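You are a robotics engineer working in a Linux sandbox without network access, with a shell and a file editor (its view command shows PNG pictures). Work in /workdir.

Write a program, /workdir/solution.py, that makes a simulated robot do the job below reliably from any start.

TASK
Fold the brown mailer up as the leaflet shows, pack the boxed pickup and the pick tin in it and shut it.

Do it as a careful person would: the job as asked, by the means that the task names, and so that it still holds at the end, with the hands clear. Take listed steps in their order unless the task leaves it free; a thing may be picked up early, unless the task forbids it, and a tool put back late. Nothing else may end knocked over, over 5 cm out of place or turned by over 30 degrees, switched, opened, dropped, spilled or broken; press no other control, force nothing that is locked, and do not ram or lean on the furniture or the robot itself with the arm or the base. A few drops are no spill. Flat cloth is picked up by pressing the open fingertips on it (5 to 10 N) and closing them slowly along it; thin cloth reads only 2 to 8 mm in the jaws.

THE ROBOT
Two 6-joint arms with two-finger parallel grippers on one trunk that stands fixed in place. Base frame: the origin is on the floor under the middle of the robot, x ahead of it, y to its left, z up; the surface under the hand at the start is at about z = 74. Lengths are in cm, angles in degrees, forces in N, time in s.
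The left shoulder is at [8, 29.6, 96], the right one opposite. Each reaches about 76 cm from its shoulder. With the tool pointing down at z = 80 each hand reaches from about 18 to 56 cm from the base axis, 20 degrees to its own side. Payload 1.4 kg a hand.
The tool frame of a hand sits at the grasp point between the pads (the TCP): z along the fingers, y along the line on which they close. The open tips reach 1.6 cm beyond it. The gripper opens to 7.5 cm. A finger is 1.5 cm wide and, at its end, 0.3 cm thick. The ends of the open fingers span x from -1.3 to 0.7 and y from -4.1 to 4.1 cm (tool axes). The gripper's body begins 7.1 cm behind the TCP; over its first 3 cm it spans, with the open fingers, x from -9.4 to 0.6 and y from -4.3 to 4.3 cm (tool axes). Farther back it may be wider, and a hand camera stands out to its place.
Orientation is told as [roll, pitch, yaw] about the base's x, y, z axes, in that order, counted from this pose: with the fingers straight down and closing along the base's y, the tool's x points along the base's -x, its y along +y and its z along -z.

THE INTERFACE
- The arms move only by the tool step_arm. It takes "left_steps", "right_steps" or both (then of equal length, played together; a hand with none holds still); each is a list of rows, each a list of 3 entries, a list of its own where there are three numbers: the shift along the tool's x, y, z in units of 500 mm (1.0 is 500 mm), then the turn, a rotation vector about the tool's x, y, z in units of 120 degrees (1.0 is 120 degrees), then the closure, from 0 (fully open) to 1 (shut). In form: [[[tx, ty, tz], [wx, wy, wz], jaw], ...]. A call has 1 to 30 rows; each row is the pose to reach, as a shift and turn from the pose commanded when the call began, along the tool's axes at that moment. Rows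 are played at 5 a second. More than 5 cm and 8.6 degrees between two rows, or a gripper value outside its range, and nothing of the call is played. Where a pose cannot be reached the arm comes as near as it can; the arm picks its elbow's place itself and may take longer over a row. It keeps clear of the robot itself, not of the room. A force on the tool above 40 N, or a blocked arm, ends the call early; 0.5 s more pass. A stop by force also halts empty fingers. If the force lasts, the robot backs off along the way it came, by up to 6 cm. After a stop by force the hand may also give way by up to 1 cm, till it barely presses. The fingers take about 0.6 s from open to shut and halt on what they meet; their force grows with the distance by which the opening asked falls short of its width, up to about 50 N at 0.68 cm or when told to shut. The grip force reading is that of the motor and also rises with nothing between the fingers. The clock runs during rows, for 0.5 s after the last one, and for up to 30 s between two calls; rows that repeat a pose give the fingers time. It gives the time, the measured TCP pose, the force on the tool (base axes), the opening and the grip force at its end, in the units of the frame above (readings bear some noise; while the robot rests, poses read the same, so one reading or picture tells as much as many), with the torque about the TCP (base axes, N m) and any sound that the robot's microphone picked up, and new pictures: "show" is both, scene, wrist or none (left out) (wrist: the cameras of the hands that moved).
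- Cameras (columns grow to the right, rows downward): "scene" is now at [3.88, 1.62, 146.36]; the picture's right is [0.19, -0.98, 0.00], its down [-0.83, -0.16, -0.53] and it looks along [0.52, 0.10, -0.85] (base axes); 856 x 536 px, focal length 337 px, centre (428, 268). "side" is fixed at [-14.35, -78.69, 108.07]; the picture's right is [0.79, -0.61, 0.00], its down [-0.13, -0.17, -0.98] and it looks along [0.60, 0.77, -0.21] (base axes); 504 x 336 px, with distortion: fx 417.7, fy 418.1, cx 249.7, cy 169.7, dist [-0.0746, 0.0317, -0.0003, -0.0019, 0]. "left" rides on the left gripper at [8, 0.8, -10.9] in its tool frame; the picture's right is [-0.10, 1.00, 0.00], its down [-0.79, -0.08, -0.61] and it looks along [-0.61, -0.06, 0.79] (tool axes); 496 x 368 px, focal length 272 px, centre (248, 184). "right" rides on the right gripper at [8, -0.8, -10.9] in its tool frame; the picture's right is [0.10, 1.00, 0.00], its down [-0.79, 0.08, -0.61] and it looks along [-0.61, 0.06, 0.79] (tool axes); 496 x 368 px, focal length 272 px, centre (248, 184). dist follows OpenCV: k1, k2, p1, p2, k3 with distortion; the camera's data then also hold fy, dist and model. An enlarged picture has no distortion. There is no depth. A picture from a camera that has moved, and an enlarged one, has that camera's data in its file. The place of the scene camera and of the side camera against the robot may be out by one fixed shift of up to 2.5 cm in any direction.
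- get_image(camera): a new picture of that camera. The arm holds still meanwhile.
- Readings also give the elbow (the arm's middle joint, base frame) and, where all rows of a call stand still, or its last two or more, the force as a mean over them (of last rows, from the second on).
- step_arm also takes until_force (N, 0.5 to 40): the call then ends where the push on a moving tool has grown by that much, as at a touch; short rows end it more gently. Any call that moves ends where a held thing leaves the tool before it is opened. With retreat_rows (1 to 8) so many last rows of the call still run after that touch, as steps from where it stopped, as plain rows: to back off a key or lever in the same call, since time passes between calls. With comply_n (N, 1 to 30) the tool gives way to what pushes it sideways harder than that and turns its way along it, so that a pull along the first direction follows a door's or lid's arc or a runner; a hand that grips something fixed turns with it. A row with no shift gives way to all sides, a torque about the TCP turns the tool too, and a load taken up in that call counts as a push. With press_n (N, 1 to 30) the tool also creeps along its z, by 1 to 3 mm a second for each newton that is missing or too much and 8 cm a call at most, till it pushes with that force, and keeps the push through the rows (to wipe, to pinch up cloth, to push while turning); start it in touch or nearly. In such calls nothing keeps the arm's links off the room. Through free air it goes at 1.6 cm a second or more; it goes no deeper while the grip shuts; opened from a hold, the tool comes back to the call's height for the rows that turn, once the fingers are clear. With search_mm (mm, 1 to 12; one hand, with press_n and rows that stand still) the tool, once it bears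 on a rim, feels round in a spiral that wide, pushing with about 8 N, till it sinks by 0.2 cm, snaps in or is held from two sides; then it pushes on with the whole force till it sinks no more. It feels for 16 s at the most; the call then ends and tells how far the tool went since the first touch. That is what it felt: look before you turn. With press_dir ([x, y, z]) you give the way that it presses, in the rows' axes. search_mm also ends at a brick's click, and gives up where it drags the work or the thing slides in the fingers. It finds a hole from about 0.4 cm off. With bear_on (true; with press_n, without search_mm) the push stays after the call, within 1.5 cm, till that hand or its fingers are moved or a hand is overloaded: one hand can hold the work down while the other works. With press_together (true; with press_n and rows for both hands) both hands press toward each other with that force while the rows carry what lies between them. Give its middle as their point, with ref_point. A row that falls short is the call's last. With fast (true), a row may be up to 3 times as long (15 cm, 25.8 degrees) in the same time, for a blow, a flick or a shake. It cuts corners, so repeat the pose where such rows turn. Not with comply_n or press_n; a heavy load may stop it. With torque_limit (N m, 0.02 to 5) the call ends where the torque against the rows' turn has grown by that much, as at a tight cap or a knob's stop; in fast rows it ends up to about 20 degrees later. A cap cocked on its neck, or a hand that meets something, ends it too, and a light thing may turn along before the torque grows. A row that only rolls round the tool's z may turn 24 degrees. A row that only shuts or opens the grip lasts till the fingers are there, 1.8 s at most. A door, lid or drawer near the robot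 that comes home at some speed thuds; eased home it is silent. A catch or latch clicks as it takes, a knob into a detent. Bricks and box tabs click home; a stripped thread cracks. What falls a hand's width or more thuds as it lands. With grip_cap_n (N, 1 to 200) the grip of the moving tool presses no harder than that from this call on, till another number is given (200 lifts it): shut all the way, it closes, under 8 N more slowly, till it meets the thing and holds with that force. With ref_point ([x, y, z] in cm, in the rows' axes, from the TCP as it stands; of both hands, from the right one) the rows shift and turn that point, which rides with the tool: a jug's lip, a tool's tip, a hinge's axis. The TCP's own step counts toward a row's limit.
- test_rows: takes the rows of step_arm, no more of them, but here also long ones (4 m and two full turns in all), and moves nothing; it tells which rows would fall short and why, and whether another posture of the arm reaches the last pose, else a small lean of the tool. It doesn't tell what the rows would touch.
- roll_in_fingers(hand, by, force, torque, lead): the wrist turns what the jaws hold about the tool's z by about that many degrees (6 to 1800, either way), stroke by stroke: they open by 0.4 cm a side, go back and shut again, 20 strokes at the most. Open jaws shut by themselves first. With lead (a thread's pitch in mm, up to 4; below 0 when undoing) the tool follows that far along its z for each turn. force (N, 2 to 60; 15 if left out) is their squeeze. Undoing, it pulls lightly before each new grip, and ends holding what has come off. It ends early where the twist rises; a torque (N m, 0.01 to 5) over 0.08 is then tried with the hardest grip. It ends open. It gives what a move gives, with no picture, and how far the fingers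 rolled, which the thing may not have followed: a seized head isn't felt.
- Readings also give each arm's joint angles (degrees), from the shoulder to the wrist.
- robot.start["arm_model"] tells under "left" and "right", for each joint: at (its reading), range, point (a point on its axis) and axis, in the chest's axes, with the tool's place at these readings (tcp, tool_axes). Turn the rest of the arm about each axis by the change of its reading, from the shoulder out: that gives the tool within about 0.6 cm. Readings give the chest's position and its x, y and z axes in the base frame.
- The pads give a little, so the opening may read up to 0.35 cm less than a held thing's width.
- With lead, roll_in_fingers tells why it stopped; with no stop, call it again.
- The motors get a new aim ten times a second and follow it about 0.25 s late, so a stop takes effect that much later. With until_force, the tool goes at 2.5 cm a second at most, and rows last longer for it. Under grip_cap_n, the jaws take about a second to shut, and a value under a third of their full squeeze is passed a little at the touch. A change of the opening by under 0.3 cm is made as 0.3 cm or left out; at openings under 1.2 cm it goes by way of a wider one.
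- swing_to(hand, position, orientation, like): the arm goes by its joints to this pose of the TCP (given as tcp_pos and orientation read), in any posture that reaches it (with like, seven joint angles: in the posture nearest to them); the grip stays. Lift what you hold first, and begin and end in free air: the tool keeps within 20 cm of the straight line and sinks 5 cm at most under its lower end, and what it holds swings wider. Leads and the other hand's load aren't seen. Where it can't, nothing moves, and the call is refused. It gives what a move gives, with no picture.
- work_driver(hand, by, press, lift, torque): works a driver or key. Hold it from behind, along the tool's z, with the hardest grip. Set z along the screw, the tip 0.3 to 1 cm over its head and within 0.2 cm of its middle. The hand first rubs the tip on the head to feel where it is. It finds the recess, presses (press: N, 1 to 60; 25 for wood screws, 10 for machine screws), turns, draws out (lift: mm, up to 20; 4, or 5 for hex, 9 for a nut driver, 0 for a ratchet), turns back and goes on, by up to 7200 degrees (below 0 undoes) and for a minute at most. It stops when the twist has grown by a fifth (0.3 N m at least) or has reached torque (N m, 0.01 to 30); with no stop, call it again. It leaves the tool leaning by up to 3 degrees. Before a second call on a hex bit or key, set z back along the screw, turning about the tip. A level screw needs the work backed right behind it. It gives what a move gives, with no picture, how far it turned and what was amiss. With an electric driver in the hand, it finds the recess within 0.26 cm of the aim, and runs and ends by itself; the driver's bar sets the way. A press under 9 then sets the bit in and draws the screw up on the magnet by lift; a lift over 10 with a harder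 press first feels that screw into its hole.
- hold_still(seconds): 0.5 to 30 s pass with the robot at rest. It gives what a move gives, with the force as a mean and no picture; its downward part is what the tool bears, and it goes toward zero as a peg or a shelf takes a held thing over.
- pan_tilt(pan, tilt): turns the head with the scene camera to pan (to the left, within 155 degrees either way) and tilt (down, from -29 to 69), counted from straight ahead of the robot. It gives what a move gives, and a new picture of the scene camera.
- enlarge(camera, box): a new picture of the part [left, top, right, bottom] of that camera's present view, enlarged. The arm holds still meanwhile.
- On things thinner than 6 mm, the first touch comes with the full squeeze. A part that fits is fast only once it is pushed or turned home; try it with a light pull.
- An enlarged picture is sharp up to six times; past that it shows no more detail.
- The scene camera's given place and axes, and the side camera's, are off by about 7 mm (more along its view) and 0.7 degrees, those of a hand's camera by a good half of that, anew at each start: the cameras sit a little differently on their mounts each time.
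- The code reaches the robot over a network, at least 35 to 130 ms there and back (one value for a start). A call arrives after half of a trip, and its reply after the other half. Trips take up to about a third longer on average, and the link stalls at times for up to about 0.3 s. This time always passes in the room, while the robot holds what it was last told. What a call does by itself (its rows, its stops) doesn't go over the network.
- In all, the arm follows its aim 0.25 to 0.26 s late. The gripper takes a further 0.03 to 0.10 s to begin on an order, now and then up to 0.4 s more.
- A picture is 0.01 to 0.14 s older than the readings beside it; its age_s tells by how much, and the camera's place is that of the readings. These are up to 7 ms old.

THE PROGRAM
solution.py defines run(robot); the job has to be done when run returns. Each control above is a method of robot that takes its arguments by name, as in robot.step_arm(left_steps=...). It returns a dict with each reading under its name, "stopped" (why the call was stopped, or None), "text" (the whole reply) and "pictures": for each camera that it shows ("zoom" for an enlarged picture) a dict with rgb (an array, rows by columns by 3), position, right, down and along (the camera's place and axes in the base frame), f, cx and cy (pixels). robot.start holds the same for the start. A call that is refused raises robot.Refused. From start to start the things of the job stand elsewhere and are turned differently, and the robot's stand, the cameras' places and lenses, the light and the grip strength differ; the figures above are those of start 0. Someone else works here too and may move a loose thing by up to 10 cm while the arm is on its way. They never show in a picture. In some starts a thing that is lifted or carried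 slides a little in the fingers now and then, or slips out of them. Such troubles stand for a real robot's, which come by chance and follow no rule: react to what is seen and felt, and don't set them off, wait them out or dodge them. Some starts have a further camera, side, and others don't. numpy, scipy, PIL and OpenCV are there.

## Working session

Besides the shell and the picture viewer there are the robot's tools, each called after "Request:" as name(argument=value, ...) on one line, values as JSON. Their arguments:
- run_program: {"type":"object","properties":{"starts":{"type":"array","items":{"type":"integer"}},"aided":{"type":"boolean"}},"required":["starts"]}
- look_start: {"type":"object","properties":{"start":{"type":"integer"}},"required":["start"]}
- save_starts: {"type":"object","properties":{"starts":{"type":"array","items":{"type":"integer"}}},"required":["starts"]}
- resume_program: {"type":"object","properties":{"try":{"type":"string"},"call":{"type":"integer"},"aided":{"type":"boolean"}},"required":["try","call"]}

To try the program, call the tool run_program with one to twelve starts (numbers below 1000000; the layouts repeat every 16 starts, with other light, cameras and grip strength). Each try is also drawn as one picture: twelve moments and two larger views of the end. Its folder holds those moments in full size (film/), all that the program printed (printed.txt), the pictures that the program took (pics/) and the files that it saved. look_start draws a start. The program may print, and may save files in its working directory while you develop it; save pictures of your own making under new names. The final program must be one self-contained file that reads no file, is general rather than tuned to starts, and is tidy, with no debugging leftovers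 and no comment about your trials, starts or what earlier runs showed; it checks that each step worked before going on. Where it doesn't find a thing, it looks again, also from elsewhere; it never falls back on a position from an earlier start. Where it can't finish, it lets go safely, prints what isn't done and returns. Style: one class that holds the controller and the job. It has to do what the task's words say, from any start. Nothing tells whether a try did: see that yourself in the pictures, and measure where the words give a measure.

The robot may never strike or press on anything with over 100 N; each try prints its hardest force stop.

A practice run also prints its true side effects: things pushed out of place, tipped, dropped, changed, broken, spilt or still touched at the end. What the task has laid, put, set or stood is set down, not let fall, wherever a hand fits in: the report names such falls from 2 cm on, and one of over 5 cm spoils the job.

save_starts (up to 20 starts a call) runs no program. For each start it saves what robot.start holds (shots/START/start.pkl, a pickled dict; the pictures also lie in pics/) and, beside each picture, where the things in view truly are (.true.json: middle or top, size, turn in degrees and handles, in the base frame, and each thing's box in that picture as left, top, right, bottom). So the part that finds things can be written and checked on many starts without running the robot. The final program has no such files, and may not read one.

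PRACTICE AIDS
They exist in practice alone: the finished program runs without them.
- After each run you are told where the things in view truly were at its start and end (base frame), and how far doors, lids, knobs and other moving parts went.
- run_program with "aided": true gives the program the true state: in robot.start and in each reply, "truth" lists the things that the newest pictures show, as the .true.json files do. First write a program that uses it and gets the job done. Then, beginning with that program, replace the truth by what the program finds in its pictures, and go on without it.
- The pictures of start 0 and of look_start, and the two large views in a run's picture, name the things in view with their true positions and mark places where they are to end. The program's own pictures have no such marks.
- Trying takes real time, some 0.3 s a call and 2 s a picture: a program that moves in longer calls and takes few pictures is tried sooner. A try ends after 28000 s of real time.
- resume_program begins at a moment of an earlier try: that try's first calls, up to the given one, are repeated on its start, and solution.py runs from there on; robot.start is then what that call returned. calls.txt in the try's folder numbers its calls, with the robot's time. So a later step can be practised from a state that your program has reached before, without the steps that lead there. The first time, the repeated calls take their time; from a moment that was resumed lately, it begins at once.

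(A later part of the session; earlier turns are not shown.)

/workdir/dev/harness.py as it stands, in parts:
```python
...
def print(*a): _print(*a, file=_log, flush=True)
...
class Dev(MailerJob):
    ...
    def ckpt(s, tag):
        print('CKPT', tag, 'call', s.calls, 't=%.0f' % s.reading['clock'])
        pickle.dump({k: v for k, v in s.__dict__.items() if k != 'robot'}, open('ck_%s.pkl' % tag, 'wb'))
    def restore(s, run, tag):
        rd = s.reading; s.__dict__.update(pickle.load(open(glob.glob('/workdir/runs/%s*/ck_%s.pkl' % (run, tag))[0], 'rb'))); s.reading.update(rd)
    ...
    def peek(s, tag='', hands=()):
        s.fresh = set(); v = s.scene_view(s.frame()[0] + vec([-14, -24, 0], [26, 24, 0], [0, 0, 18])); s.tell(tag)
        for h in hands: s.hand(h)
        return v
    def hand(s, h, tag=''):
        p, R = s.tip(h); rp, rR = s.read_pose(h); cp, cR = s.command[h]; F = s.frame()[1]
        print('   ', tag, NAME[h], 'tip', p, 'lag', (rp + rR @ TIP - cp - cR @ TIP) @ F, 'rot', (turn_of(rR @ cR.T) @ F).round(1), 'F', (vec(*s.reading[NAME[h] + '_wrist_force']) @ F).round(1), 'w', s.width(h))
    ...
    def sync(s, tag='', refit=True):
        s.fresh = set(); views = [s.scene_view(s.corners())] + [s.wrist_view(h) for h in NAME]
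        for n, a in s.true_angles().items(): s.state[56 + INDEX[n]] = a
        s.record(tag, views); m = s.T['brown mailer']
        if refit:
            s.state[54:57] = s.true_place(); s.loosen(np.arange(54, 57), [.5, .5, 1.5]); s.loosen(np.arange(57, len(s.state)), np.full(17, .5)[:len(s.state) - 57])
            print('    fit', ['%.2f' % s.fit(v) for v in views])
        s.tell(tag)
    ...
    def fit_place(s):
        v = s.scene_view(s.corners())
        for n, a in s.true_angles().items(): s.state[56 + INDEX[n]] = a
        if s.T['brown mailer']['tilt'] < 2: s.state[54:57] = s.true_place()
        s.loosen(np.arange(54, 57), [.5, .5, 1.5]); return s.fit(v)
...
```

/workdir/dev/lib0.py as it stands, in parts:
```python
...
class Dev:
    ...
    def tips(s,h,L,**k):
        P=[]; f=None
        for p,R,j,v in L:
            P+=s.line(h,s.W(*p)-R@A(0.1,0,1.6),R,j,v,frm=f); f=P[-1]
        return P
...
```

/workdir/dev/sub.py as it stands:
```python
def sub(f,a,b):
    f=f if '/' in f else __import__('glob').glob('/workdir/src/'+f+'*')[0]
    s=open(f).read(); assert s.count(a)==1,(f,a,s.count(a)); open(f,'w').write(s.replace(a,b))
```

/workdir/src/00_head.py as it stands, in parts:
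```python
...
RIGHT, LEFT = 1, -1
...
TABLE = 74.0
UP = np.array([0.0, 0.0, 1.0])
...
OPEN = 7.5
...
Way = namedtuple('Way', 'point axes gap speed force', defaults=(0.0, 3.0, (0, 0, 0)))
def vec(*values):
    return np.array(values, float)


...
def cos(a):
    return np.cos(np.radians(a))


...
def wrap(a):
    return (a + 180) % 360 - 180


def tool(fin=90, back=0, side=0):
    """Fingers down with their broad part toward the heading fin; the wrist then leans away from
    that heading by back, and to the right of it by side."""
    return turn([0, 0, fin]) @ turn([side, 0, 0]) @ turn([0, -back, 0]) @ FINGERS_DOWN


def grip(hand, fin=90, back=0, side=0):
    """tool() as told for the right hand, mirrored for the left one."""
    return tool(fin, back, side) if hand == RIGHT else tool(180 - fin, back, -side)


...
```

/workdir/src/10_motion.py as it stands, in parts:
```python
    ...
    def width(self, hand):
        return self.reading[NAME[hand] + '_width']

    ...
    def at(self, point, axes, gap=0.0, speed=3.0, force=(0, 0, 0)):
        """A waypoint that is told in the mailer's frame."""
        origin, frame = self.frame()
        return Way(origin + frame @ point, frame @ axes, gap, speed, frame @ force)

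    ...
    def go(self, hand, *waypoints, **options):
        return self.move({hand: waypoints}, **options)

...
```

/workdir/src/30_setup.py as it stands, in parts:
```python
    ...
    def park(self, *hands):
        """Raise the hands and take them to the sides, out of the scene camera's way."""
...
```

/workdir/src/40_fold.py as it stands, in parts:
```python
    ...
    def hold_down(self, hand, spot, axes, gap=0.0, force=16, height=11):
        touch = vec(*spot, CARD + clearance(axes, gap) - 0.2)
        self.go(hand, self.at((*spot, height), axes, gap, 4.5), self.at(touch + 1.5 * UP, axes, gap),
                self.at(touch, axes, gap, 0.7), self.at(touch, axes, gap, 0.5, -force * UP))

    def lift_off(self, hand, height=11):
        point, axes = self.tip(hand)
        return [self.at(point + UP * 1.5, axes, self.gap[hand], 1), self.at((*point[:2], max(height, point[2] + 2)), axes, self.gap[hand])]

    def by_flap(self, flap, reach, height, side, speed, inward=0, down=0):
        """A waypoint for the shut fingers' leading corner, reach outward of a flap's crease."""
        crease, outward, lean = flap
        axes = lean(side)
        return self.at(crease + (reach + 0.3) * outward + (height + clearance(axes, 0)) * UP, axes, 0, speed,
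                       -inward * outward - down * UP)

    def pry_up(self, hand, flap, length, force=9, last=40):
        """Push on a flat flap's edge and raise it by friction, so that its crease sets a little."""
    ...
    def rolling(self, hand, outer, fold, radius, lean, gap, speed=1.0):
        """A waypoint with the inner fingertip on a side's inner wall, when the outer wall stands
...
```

View /tmp/a.png

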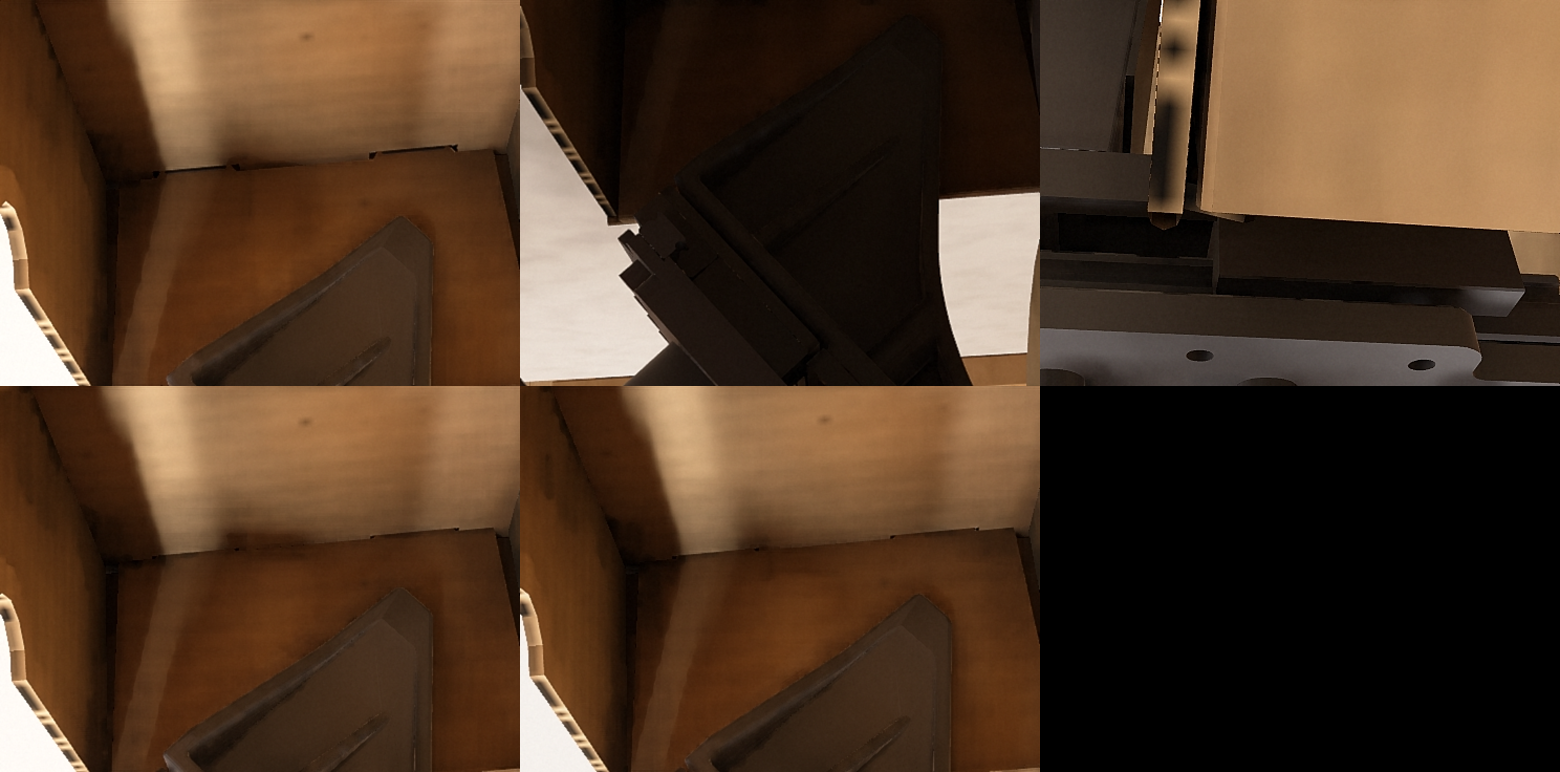

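```bash
cd /workdir
python3 - <<'E'
import sys; sys.path.insert(0,'dev')
from sub import sub
sub('10',"        self.reading.update(reply)\n","        self.reading.update(reply)\n        self.clicks += str(reply.get('sound')).count('click')\n")
sub('00',"        self.carrying = False\n","        self.carrying = False\n        self.clicks = 0\n")
E
cat >> src/40_fold.py <<'E'

    def astride(self, hand, height, gap, force=0, speed=0.6):
        """A waypoint with the fingers on both faces of a side and the palm over its top."""
        return self.at((hand * (9.5 - max(gap, 1) / 2), 3.3, height), grip(hand, 90, 49, 0), gap, speed, -force * UP)

    def curl_side(self, hand):
        """Go under a side's raised end, stand its outer wall up and roll the inner wall over the ears."""
        flap = (vec(16.3 * hand, 0, 0), vec(hand, 0, 0), lambda side: grip(hand, 90, 15, side))
        under = [self.by_flap(flap, 8.5, 1.5, 40, 2), self.by_flap(flap, 8.2, 0.1, 40, 0.7), self.by_flap(flap, 5.5, 0.1, 48, 0.7)]
        self.go(hand, *under, *[self.rolling(hand, *stage) for stage in ROLL],
                self.astride(hand, 3.8, 2.6, 0, 1.5), self.astride(hand, 3.3, 1.6))

    def press_tabs(self, hand):
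        """With a light pinch on a rolled side, press on its top with the palm until the tabs click."""
        self.clicks = 0
        self.go(hand, *[self.astride(hand, 3.3, 0)] * 2, grip_cap_n=4)
        for height, gap, force in ((2.7, 0, 8), (2.5, 0, 14), (2.4, 0, 20), (2.4, 1.3, 20)):
            if self.clicks < 2:
                self.go(hand, *[self.astride(hand, height, gap, force)] * 2)
        self.go(hand, self.astride(hand, 3.0, self.gap[hand], 0, 1.5))
        return self.clicks >= 2
E
python3 - <<'E'
import sys; sys.path.insert(0,'dev')
from sub import sub
sub('00',"# A waypoint of","""# Stages of rolling a side: the outer wall's angle, the fold over it, where the fingertip bears on
# the inner wall, the hand's lean and its opening.
ROLL = ((6, 25, 5, 52, 0), (15, 37, 5.3, 55, 0), (30, 42, 5.5, 60, 2), (45, 48, 5.5, 62, 5), (60, 55, 5.5, 62, 7.5),
        (75, 62, 5.5, 58, 7.5), (86, 72, 5.3, 50, 7.5), (84, 84, 5, 42, 7.5), (80, 90, 4.6, 38, 7.5),
        (82, 100, 4.5, 33, 7.5), (83, 112, 4.4, 28, 7.5), (84, 124, 4.3, 20, 6.5), (86, 136, 4.2, 12, 5),
        (88, 150, 4, 5, 3.6))

# A waypoint of""")
sub('40',"        gap = min(OPEN, (9.55 - inner[0]) / cos(lean)) if gap is None else gap\n","")
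sub('40',""" folded by fold. With no gap given, the other fingertip
        is on the upright outer wall.\"\"\"""",""" folded by fold.\"\"\"""")
E
cat > dev/e30.py <<'E'
def run(robot):
    d=Dev(robot); d.restore('053','clamped'); h=RIGHT
    d.go(-h,d.at((-8,-1,14),grip(-h,150,30,0),0)); print(d.press_tabs(h)); d.peek('pressed',(h,))
    d.go(h,d.astride(h,3.3,3),d.astride(h,3.3,3),d.astride(h,11,3,0,2)); d.park(); d.sync('side1'); d.ckpt('side1')
    h=LEFT
    d.hold_down(-h,(-3*h,0),grip(-h,90,30,4),0,20,13); d.fit_place(); d.peek('hold')
    flap=(vec(16.3*h,0,0),vec(h,0,0),lambda sd:grip(h,90,15,sd))
    d.go(h,d.by_flap(flap,8,9,0,4.5)); d.pry_up(h,flap,7.28,9,52); d.peek('pried')
    d.clicks=0; d.curl_side(h); d.peek('curled',(h,))
    d.go(h,*[d.astride(h,3.3,0)]*2,grip_cap_n=12); d.peek('pinch',(h,))
    if d.clicks<2: print(d.press_tabs(h)); d.peek('pressed',(h,))
    d.go(h,d.astride(h,3.3,3),d.astride(h,3.3,3),d.astride(h,11,3,0,2)); d.park(h); d.go(-h,*d.lift_off(-h,13)); d.park(); d.sync('side2'); d.ckpt('side2')
    for h,name,X,Y,z in ((RIGHT,'pick tin',3.2,-1.5,.55),(LEFT,'boxed pickup',-3.2,0,1.2)):
        t=d.T[name]; c=vec(*t['centre'][:2],TABLE+z); print(t)
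        fin=0 if h==RIGHT else wrap(t['yaw']+45+90)%180-90-45
        A=tool(fin,30); B=grip(h,90,30,0); w=5.4 if h==RIGHT else 5
        d.go(h,Way(c+10*UP,A,OPEN,4.5),Way(c,A,OPEN,2)); d.go(h,*[Way(c,A,0)]*3,grip_cap_n=15); print('w',d.width(h)); d.hand(h)
        d.carrying=True; d.go(h,Way(c+9*UP,A,0,2)); d.hand(h); d.go(h,d.at((X,Y-.5,z+9),B,0,3)); d.peek('over',(h,))
        d.go(h,d.at((X,Y,z+2),B,0,1.5),d.at((X,Y,z+.3),B,0,.5)); d.peek('down',(h,)); d.carrying=False
        g=d.width(h)+.8; d.go(h,*[d.at((X,Y,z+.3),B,g)]*3,d.at((X,Y-1,12),B,g,1.5)); d.park(h); d.sync(name); print(d.T[name])
    d.ckpt('packed')
E
dev/mk e30
```

```text
(no output)
```

Request:
resume_program(try="053_start13", call=211, aided=true)

```text
start 13: the program ran to its end; ended at 507 s after 64 calls; force stops 0; side effects: none; picture: runs/054_start13/film.png
truly, at the start (base frame, cm): brown mailer middle [35.2, -3.3, 74.1], turned -79.0 degrees; boxed pickup middle [46.8, 24.4, 75.3], turned -12.0 degrees; brown mailer inside top [35.6, -3.2, 74.3], turned -79.0 degrees; pick tin middle [36.5, -35.6, 74.8], turned 139.0 degrees; brown mailer left outer wall middle [32.9, 9.3, 74.1], turned to -0.0 degrees (shut 90.0, open 0.0); brown mailer left wall top middle [32.2, 13.0, 74.1], turned to 0.0 degrees (shut 90.0, open 0.0); brown mailer left front ear middle [24.3, 6.4, 74.1], turned to -0.0 degrees (shut 90.0, open 0.0); brown mailer left inner wall middle [31.5, 16.6, 74.1], turned to 0.0 degrees (shut 90.0, open 0.0); brown mailer left back ear middle [41.9, 9.6, 74.1], turned to 0.0 degrees (shut 90.0, open 0.0); brown mailer front wall middle [26.3, -5.0, 74.1], turned to 0.0 degrees (shut 90.0, open 0.0); brown mailer back wall middle [44.2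, -1.6, 74.1], turned to -0.0 degrees (shut 90.0, open 0.0); brown mailer right wall top middle [38.3, -19.6, 74.1], turned to 0.0 degrees (shut 90.0, open 0.0); brown mailer right inner wall middle [38.9, -23.3, 74.1], turned to 0.0 degrees (shut 90.0, open 0.0); brown mailer right front ear middle [28.5, -16.3, 74.1], turned to -0.0 degrees (shut 90.0, open 0.0); brown mailer right outer wall middle [37.6, -15.9, 74.1], turned to -0.0 degrees (shut 90.0, open 0.0); brown mailer left lid wing middle [51.0, 10.6, 74.1], turned to 0.0 degrees (shut 90.0, open 0.0)
truly, at the end (base frame, cm): brown mailer middle [36.1, -15.8, 74.1], turned -90.0 degrees; boxed pickup middle [37.6, 4.1, 75.3], turned 7.0 degrees; brown mailer inside top [36.5, -15.8, 74.3], turned -90.0 degrees; pick tin middle [35.1, -18.8, 75.1], turned 137.0 degrees; brown mailer right lid wing middle [41.9, -26.6, 86.5], turned to 8.9 degrees (shut 90.0, open 0.0); brown mailer right wall top middle [36.1, -24.8, 81.1], turned to 89.4 degrees (shut 90.0, open 0.0); brown mailer right front ear middle [33.0, -24.8, 77.4], turned to 89.5 degrees (shut 90.0, open 0.0); brown mailer right outer wall middle [36.1, -25.2, 77.6], turned to 89.6 degrees (shut 90.0, open 0.0); brown mailer right inner wall middle [36.1, -24.5, 77.7], turned to 90.0 degrees (shut 90.0, open 0.0); brown mailer tuck flap middle [42.9, -15.8, 95.1], turned to -1.2 degrees (shut 90.0, open 0.0); brown mailer lid middle [42.3, -15.8, 86.5], turned to -2.0 degrees (shut 90.0, open 0.0); brown mailer front wall middle [30.5, -15.8, 77.6], turned to 90.3 degrees (shut 90.0, open 0.0); brown mailer back wall middle [41.9, -15.8, 77.6], turned to 88.4 degrees (shut 90.0, open 0.0); brown mailer left front ear middle [33.0, -6.8, 77.4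], turned to 89.5 degrees (shut 90.0, open 0.0); brown mailer left lid wing middle [42.3, -5.1, 86.5], turned to -0.1 degrees (shut 90.0, open 0.0); brown mailer left back ear middle [39.3, -6.6, 77.5], turned to 85.2 degrees (shut 90.0, open 0.0)
truly, parts that move: brown mailer left outer wall turns from 90 (shut) to 0 (open) degrees: -0 at the start, -1.1 to 89.7 on the way, 15.6 at the end; brown mailer left wall top turns from 90 (shut) to 0 (open) degrees: 0 at the start, 0 to 98 on the way, 56.8 at the end; brown mailer left front ear turns from 90 (shut) to 0 (open) degrees: -0 at the start, -0 to 90.9 on the way, 89.5 at the end; brown mailer left inner wall turns from 90 (shut) to 0 (open) degrees: 0 at the start, 0 to 64.8 on the way, 36.3 at the end; brown mailer left back ear turns from 90 (shut) to 0 (open) degrees: 0 at the start, 0 to 90.7 on the way, 85.2 at the end; brown mailer front wall turns from 90 (shut) to 0 (open) degrees: 0 at the start, 0 to 91.3 on the way, 90.3 at the end; brown mailer back wall turns from 90 (shut) to 0 (open) degrees: -0 at the start, -0 to 90.9 on the way, 88.4 at the end; brown mailer right wall top turns from 90 (shut) to 0 (open) degrees: 0 at the start, 0 to 90.3 on the way, 89.4 at the end
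```

```bash
cd /workdir; dev/l
```

```text
== runs/054_start13
SOUND 216 ['heard: click, click']
False
pressed    t=415 [37.8, 0.4, 74.1] -85.0 0 front=91 back=90 lid=-3 tuck=-1 Rfe=90 Rbe?=89 Rw=9 Ro=90 Rt=89 Ri=90 Lfe=90 Lbe=86 Lw=-1
     right tip [8.82 3.17 2.85] lag [-0.03 -0.14 -0.15] rot [-0.4  0.1 -0. ] F [-1.   2.5 -2.9] w 1.34
    fit ['0.92', '0.92', '0.92']
side1      t=420 [37.8, 0.5, 74.1] -85.0 0 front?=91 back?=90 lid=-3 tuck=-1 Rfe=90 Rbe=90 Rw=9 Ro=90 Rt=89 Ri=90 Lfe=90 Lbe=86 Lw=-1
CKPT side1 call 224 t=420
hold       t=426 [37.8, 0.5, 74.1] -85.0 0 front=91 back=90 lid=-3 tuck?=-1 Rfe=90 Rbe=90 Rw=9 Ro=90 Rt=89 Ri=90 Lfe=90 Lbe=86 Lw?=-1
pried      t=438 [37.8, 0.5, 74.1] -85.0 0 front=91 back=90 lid=-2 tuck?=-1 Rfe=90 Rbe=90 Rw?=9 Ro=90 Rt=89 Ri=90 Lfe=90 Lbe=86 Lw?=-1 Lt=2 Li=14
curled     t=450 [37.8, 0.4, 74.1] -85.0 0 front=91 back=88 lid?=-2 tuck?=-1 Rfe=90 Rbe=90 Rw?=9 Ro=90 Rt?=89 Ri=90 Lfe=89 Lbe=89 Lw=-1 Lo=88 Lt=92 Li=48
     left tip [-7.93  4.62  4.59] lag [0.78 1.34 1.26] rot [ 3.4 -2.7  0.7] F [-2.2 -0.1  3.7] w 3.2
pinch      t=451 [37.8, 0.4, 74.1] -85.0 0 front=91 back=88 lid?=-2 tuck?=-1 Rfe=90 Rbe=90 Rw?=9 Ro=90 Rt?=89 Ri=90 Lfe=90 Lbe=90 Lw=-1 Lo=90 Lt=98 Li=63
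     left tip [-8.54  4.43  4.33] lag [0.46 1.15 1.01] rot [ 3.2 -1.8  1. ] F [1.5 2.2 2.8] w 1.89
False
pressed    t=461 [37.6, 0.5, 74.1] -84.0 0 front=91 back=88 lid?=-2 tuck?=-1 Rfe=90 Rbe=90 Rw?=9 Ro=90 Rt=89 Ri=90 Lfe=90 Lbe=89 Lw?=-1 Lo=89 Lt=97 Li=65
     left tip [-8.44  3.55  3.08] lag [0.41 0.26 0.07] rot [ 0.5 -1.9  0.4] F [ 1.7  3.7 -7.4] w 2.3
    fit ['0.89', '0.90', '0.59']
side2      t=470 [37.4, 0.4, 74.1] -84.0 0 front?=91 back?=88 lid?=-2 tuck?=-1 Rfe=90 Rbe=90 Rw=9 Ro=90 Rt=89 Ri=90 Lfe=90 Lbe=86 Lw=-1 Lo=50 Lt=57 Li=36
CKPT side2 call 251 t=470
{'name': 'pick tin', 'centre': [36.5, -35.6, 74.8], 'size': [5.4, 5.4, 1.7], 'yaw': 139.0, 'tilt': 0, 'foot_top_z': [74.0, 75.7]}
w 5.22
     right tip [35.86 -5.5   0.57] lag [ 0.08 -0.09  0.02] rot [-0.   0.1 -0. ] F [-1.1  1.2  0.8] w 5.22
     right tip [35.74 -5.56  9.44] lag [-0.04 -0.15 -0.11] rot [-0.1  0.1  0.1] F [-0.9  0.8 -2.9] w 5.22
over       t=480 [37.4, 0.4, 74.1] -84.0 0 front=91 back=88 lid=-2 tuck=-1 Rfe=90 Rbe=90 Rw=9 Ro=90 Rt=89 Ri=90 Lfe=90 Lbe?=86 Lw?=-1 Lo?=50 Lt?=57 Li=36
     right tip [ 3.11 -2.09  9.66] lag [-0.09 -0.09  0.11] rot [-0.1  0.2  0.2] F [ 1.9 -2.8  0.2] w 5.22
down       t=482 [37.3, 0.3, 74.1] -84.0 0 front=90 back=88 lid=-2 tuck?=-1 Rfe=90 Rbe=90 Rw=9 Ro=90 Rt=89 Ri=90 Lfe=90 Lbe=86 Lw?=-1 Lo=50 Lt?=57 Li?=36
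     right tip [ 3.05 -1.41  1.  ] lag [-0.15  0.09  0.14] rot [ 0.   0.2 -0.3] F [ 0.2 -0.3  1.9] w 5.22
    fit ['0.89', '0.90', '0.61']
pick tin   t=488 [37.3, 0.3, 74.1] -84.0 0 front?=90 back?=88 lid?=-2 tuck?=-1 Rfe=90 Rbe=90 Rw=9 Ro=90 Rt=89 Ri=90 Lfe=90 Lbe=86 Lw=-1 Lo=50 Lt=57 Li=36
{'name': 'pick tin', 'centre': [36.7, -2.7, 75.1], 'size': [5.4, 5.4, 1.7], 'yaw': 144.0, 'tilt': 0, 'foot_top_z': [74.3, 76.0]}
{'name': 'boxed pickup', 'centre': [40.0, 43.9, 75.3], 'size': [9.0, 5.0, 2.7], 'yaw': -11.0, 'tilt': 0, 'foot_top_z': [74.0, 76.7]}
w 4.99
     left tip [-42.93   6.37   1.36] lag [ 0.03 -0.    0.16] rot [-0.1  0.2  0.1] F [-0.1 -0.3 -0.8] w 4.99
     left tip [-42.86   6.28  10.04] lag [ 0.1  -0.09 -0.15] rot [-0.6 -0.   0. ] F [-0.9 -0.5 -4.3] w 4.99
over       t=499 [35.4, -11.1, 74.1] -93.0 0 front=90 back=88 lid=-2 tuck=-1 Rfe?=90 Rbe?=90 Rw=9 Ro?=90 Rt=89 Ri?=90 Lfe=90 Lbe=86 Lo=50 Lt=57 Li=36
     left tip [-3.38 -0.71 10.07] lag [-0.18 -0.22 -0.13] rot [-0.7 -0.1 -0.3] F [-3.2 -2.8 -1.6] w 4.99
down       t=501 [36.1, -15.6, 74.2] -90.0 0 front=90 back=88 lid=-2 tuck?=-1 Rfe=90 Rbe?=90 Rw=9 Ro?=90 Rt=89 Ri?=90 Lfe=90 Lbe=85 Lt=68 Li=42
     left tip [-3.49 -0.32  1.75] lag [-0.3  -0.33  0.26] rot [-0.7  0.5 -0. ] F [-1.2 -0.8  7.7] w 4.99
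    fit ['0.76', '0.75', '0.63']
boxed pickup t=506 [36.1, -15.8, 74.1] -90.0 0 front=90 back=88 lid=-2 tuck=-1 Rfe=90 Rbe=90 Rw=9 Ro=90 Rt=89 Ri=90 Lfe=90 Lbe=85 Lo?=16 Lt?=57 Li?=36
{'name': 'boxed pickup', 'centre': [37.6, 4.1, 75.3], 'size': [9.0, 5.0, 2.7], 'yaw': 7.0, 'tilt': 0, 'foot_top_z': [74.0, 76.7]}
CKPT packed call 275 t=506
```

```bash
cd /workdir && ls && wc -l src/* dev/harness.py && cat src/00_head.py
```

```text
__pycache__
dev
pics
runs
shots
solution.py
src
start0
  281 src/00_head.py
   97 src/10_motion.py
  170 src/20_fit.py
   46 src/30_setup.py
  140 src/40_fold.py
   83 dev/harness.py
  817 total
"""Fold the brown mailer, pack the boxed pickup and the pick tin in it, and shut it.

Lengths are in cm and angles in degrees. The mailer's frame has its origin on the table under the
middle of the floor panel, X to the right, Y toward the lid and Z up.
"""
import re
from collections import namedtuple

import cv2
import numpy as np
from scipy.spatial.transform import Rotation

RIGHT, LEFT = 1, -1
NAME = {RIGHT: 'right', LEFT: 'left'}
TABLE = 74.0
UP = np.array([0.0, 0.0, 1.0])
FINGERS_DOWN = np.diag([-1.0, 1.0, -1.0])
TIP = np.array([0.1, 0.0, 1.6])
CAMERA = np.array([8.0, 0.0, -12.5])  # from the fingertips
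DECK_EDGE = 18.5  # the nearest that a hand's camera may come, for the robot's own body
OPEN = 7.5
CARD = 0.3

# Stages of rolling a side: the outer wall's angle, the fold over it, where the fingertip bears on
# the inner wall, the hand's lean and its opening.
ROLL = ((6, 25, 5, 52, 0), (15, 37, 5.3, 55, 0), (30, 42, 5.5, 60, 2), (45, 48, 5.5, 62, 5), (60, 55, 5.5, 62, 7.5),
        (75, 62, 5.5, 58, 7.5), (86, 72, 5.3, 50, 7.5), (84, 84, 5, 42, 7.5), (80, 90, 4.6, 38, 7.5),
        (82, 100, 4.5, 33, 7.5), (83, 112, 4.4, 28, 7.5), (84, 124, 4.3, 20, 6.5), (86, 136, 4.2, 12, 5),
        (88, 150, 4, 5, 3.6))

# A waypoint of the fingertips: speed is in cm a row, force is what they are to push with there.
Way = namedtuple('Way', 'point axes gap speed force', defaults=(0.0, 3.0, (0, 0, 0)))


def vec(*values):
    return np.array(values, float)


def unit(v):
    return v / (np.linalg.norm(v, axis=-1, keepdims=True) + 1e-12)


def turn(v):
    return cv2.Rodrigues(np.radians(np.asarray(v, float)))[0]


def turn_of(matrix):
    return np.degrees(Rotation.from_matrix(matrix).as_rotvec())


def sin(a):
    return np.sin(np.radians(a))


def cos(a):
    return np.cos(np.radians(a))


def atan2(y, x):
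    return np.degrees(np.arctan2(y, x))


def wrap(a):
    return (a + 180) % 360 - 180


def tool(fin=90, back=0, side=0):
    """Fingers down with their broad part toward the heading fin; the wrist then leans away from
    that heading by back, and to the right of it by side."""
    return turn([0, 0, fin]) @ turn([side, 0, 0]) @ turn([0, -back, 0]) @ FINGERS_DOWN


def grip(hand, fin=90, back=0, side=0):
    """tool() as told for the right hand, mirrored for the left one."""
    return tool(fin, back, side) if hand == RIGHT else tool(180 - fin, back, -side)


SQUARE = turn([0, 0, -90])  # the mailer's axes when its lid points away from the robot

# The arm: base turn, upper arm, forearm and wrist link (from the vertical), wrist swing and roll.
UPPER_ARM, FOREARM, WRIST_LINK = 26.4, 25.23, 7.38
WRIST_TO_TCP = vec(4.34, 0, 16.67)
STIFFNESS = vec(250, 300, 220, 15, 14, 9)  # N m a radian
JOINT_STEPS = np.eye(6) + np.pad(np.triu(np.ones((3, 3)), 1), (1, 2))  # how each motor changes those angles


def shoulder(hand):
    return vec(6, -30 * hand, 96)


def joints_of(hand, position, axes):
    """The joint angles for a TCP pose, and how many degrees they keep from the nearest limit."""
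    wrist = position - axes @ WRIST_TO_TCP - shoulder(hand)
    heading = atan2(wrist[1], wrist[0])
    local = turn([0, 0, -heading]) @ axes
    link = atan2(local[0, 2], local[2, 2]) % 360
    swing = -np.degrees(np.arcsin(np.clip(local[1, 2], -1, 1)))
    roll = atan2(local[1, 0], local[1, 1])
    out = np.hypot(wrist[0], wrist[1]) - 2 - WRIST_LINK * sin(link)
    up = wrist[2] - WRIST_LINK * cos(link)
    bend = (out ** 2 + up ** 2 - UPPER_ARM ** 2 - FOREARM ** 2) / (2 * UPPER_ARM * FOREARM)
    elbow = np.degrees(np.arccos(np.clip(bend, -1, 1)))
    upper = atan2(out, up) - atan2(FOREARM * sin(elbow), UPPER_ARM + FOREARM * cos(elbow))
    slack = min(elbow - 12 - 100 * max(bend - 1, 0), 161 - elbow, 88 - abs(link - upper - elbow - 13.75),
                88 - abs(swing), 118 - abs(roll), upper + 88)
    return vec(heading, upper, upper + elbow, link, swing, roll), slack


def pose_of(hand, q):
    out = 2 + UPPER_ARM * sin(q[1]) + FOREARM * sin(q[2]) + WRIST_LINK * sin(q[3])
    up = UPPER_ARM * cos(q[1]) + FOREARM * cos(q[2]) + WRIST_LINK * cos(q[3])
    axes = turn([0, 0, q[0]]) @ turn([0, q[3], 0]) @ turn([q[4], 0, 0]) @ turn([0, 0, q[5]])
    return shoulder(hand) + vec(out * cos(q[0]), out * sin(q[0]), up) + axes @ WRIST_TO_TCP, axes


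def turned_by(hand, position, axes, change):
    """A TCP pose after the motors have turned by change."""
    q, _ = joints_of(hand, position, axes)
    before, after = pose_of(hand, q), pose_of(hand, q + change @ JOINT_STEPS)
    return position + after[0] - before[0], after[1] @ before[1].T @ axes


def pushing(hand, position, axes, force):
    """The command that makes the soft joints push with force when the hand is held at this pose."""
    if not np.any(force):
        return position, axes
    nudged = [turned_by(hand, position, axes, step) for step in np.degrees(1e-4) * np.eye(6)]
    torques = np.array([p - position + (a - axes) @ TIP for p, a in nudged]) / 1e-4 @ force / 100
    return turned_by(hand, position, axes, np.degrees(torques / STIFFNESS))


def easiest(hand, points, options):
    """The first of these tool axes that leaves the arm room at all points, or else the roomiest."""
    def room(axes):
        return min(min(joints_of(hand, point - axes @ TIP, axes)[1], 5 * ((point + axes @ CAMERA)[0] - DECK_EDGE))
                   for point in points)

    return max(options, key=lambda axes: min(room(axes), 15))


def clearance(axes, gap):
    """How far the lowest corner of the fingertips lies below their middle."""
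    return 0.6 * abs(axes[2, 0]) + (gap / 2 + 0.3) * abs(axes[2, 1])


def blank_panels():
    """The flat blank: for each panel its parent, a point of its crease, the way that it extends
    from there, and its convex outline, which begins and ends on the crease."""
    def both_halves(points):
        return points + [(-x, y) for x, y in reversed(points)]

    panels = {
        'floor': (None, (0, 0), (0, 1), both_halves([(9.33, -5.64), (9.33, 5.64)])),
        'front': ('floor', (0, -5.64), (0, -1), both_halves([(9, -5.64), (9, -12.45)])),
        'back': ('floor', (0, 5.64), (0, 1), both_halves([(9, 5.64), (9, 12.54)])),
        'lid': ('back', (0, 12.54), (0, 1), both_halves([(8.2, 12.54), (8.2, 23.53)])),
        'tuck': ('lid', (0, 23.53), (0, 1), both_halves(
            [(7.7, 23.53), (7.7, 27.65), (7.5, 28.5), (7.1, 29.1), (6.5, 29.5), (5.7, 29.65)]))}
    ear = [(9, 5.8), (14.05, 5.8), (14.05, 10.7), (11.6, 12.03), (9, 12.24)]
    wing = [(8.2, 12.7), (10.2, 13.3), (11.4, 14.1), (12.2, 14.9), (14.05, 17.3), (14.05, 20.6), (8.2, 22.8)]
    for s in (RIGHT, LEFT):
        for name, parent, outline in (
                ('front ear', 'front', [(x, -y) for x, y in ear]),
                ('back ear', 'back', ear),
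                ('wing', 'lid', wing),
                ('outer', 'floor', [(9.33, -5.72), (16.23, -5.72), (16.23, 5.72), (9.33, 5.72)]),
                ('top', ('outer', s), [(16.23, -5.28), (16.92, -5.28), (16.92, 5.28), (16.23, 5.28)]),
                ('inner', ('top', s), [(16.92, -5.28), (23.58, -5.02), (23.58, 5.02), (16.92, 5.28)])):
            panels[name, s] = (parent, (s * outline[0][0], 0), (s, 0), [(s * x, y) for x, y in outline])
    return panels


def outline_samples(panels, step=0.45):
    """Points along the panels' edges: the panel, the point and the edge's outward normal."""
    owners, points, normals = [], [], []
    for index, (name, (_, _, _, outline)) in enumerate(panels.items()):
        corners = np.array(outline, float)
        for a, b in zip(corners, np.roll(corners, -1, 0)):
            normal = unit(vec(b[1] - a[1], a[0] - b[0]))
            normal *= np.sign(normal @ (a - corners.mean(0)))
            count = max(1, int(np.linalg.norm(b - a) / step))
            for share in (np.arange(count) + 0.5) / count:
                x, y = a + (b - a) * share
                on_notch = y < -12.4 and abs(x) < 1.3
                on_tab = abs(x) > 23.5 and 1.8 < abs(y) < 4.1
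                if not (on_notch or on_tab):
                    owners.append(index)
                    points.append((x, y, 0))
                    normals.append((*normal, 0))
    return np.array(owners), np.array(points), np.array(normals)


PANELS = blank_panels()
MIDDLE = vec(0, 4.6, 0)  # of the smallest circle round the flat blank
INDEX = {name: i for i, name in enumerate(PANELS)}
PARENT = [INDEX.get(panel[0]) for panel in PANELS.values()]
CREASE = np.array([(*panel[1], 0) for panel in PANELS.values()], float)
CREASE_AXIS = np.cross([(*panel[2], 0) for panel in PANELS.values()], UP)
OUTLINE = [np.array([(x, y, 0) for x, y in panel[3]], float) for panel in PANELS.values()]
EDGE_OWNER, EDGE_POINT, EDGE_NORMAL = outline_samples(PANELS)
CARRIED_BY = np.eye(len(PANELS), dtype=bool)
for _child, _parent in enumerate(PARENT[1:], 1):
    CARRIED_BY[_child] |= CARRIED_BY[_parent]


def shape_of(blank):
    """Each panel's rotation and shift from flat coordinates, for blank = (x, y, yaw, creases...)."""
    turns, shifts = [turn([0, 0, blank[2]])], [vec(blank[0], blank[1], TABLE + CARD / 2)]
    for i, parent in enumerate(PARENT[1:], 1):
        turns.append(turns[parent] @ turn(CREASE_AXIS[i] * blank[2 + i]))
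        shifts.append(shifts[parent] + (turns[parent] - turns[i]) @ CREASE[i])
    return np.array(turns), np.array(shifts)


def panel_hits(shape, eye, points):
    """For rays from eye through points: the nearest panel met, and where (1 is at the point)."""
    nearest, panel = np.full(len(points), np.inf), np.full(len(points), -1)
    for i, (axes, shift) in enumerate(zip(*shape)):
        start, rays = (eye - shift) @ axes, (points - eye) @ axes
        reach = -start[2] / np.where(np.abs(rays[:, 2]) < 1e-9, 1e-9, rays[:, 2])
        hit = start[:2] + reach[:, None] * rays[:, :2]
        corners = OUTLINE[i][:, :2]
        along = np.roll(corners, -1, 0) - corners
        cross = along[:, 0] * (hit[:, 1:] - corners[:, 1]) - along[:, 1] * (hit[:, :1] - corners[:, 0])
        better = ((cross > 0).all(1) | (cross < 0).all(1)) & (reach > 0) & (reach < nearest)
        nearest[better], panel[better] = reach[better], i
    return panel, nearest


def project(view, points):
    local = (np.asarray(points, float) - view['eye']) @ view['axes']
    return view['centre'] + view['f'] * local[..., :2] / np.maximum(local[..., 2:], 0.1)


def unproject(view, pixels, height):
    """Where the rays through pixels meet the level that lies height over the table."""
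    flat = (np.asarray(pixels, float) - view['centre']) / view['f']
    rays = np.concatenate([flat, np.ones_like(flat[..., :1])], -1) @ view['axes'].T
    return view['eye'] + rays * (TABLE + height - view['eye'][2]) / np.minimum(rays[..., 2:], -1e-3)


def sample(image, pixels):
    pixels = np.clip(pixels - 0.5, -9, 9999).astype(np.float32)
    return cv2.remap(image, pixels[..., 0], pixels[..., 1], cv2.INTER_LINEAR,
                     borderMode=cv2.BORDER_CONSTANT, borderValue=(np.nan,) * 4)


# The estimate: each arm's errors (joint zeros, their slopes, its stand, its camera's mount), the
# scene camera's error, and the blank's place and crease angles.
ARM_SPREAD = np.r_[0.7, 1.5, 1.5, 4, 2.5, 3.5, [0.4] * 6, 0.9, 0.9, 0.9, 0.6, 0.8, 0.5, [0.5] * 3, [0.45] * 3]
ARM = {RIGHT: slice(0, 24), LEFT: slice(24, 48)}
SCENE = slice(48, 54)
BLANK = slice(54, 56 + len(PANELS))
WORK_MIDDLE = vec(36, 0, 80)


def true_pose(hand, position, axes, errors):
    """Where a hand truly is when it reads this pose: its joints' zeros are off and its wrist sags."""
    q, _ = joints_of(hand, position, axes)
    middle = vec(45 * hand, 45, 140, 170, 0, 0)
    change = errors[:6] + errors[6:12] * np.radians(q - middle)
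    change[3] += 0.5 * sin(q[3])
    change[4] += 0.3 * sin(q[4]) * cos(q[3])
    position, axes = turned_by(hand, position, axes, change)
    stand = turn(errors[15:18])
    return WORK_MIDDLE + stand @ (position - WORK_MIDDLE) + errors[12:15], stand @ axes


class MailerJob:
    """The controller and the job."""

    def __init__(self, robot):
        self.robot = robot
        self.reading = dict(robot.start)
        self.command = {hand: self.read_pose(hand) for hand in NAME}
        self.gap = {hand: self.reading[NAME[hand] + '_width'] for hand in NAME}
        spread = np.r_[ARM_SPREAD, ARM_SPREAD, [1.5] * 3, [0.7] * 3, 5, 5, 10, [0.2] * (len(PANELS) - 1)]
        self.state, self.doubt = np.zeros(len(spread)), np.diag(spread ** 2)
        self.scene = robot.start['pictures']['scene']
        self.carrying = False
        self.clicks = 0
```

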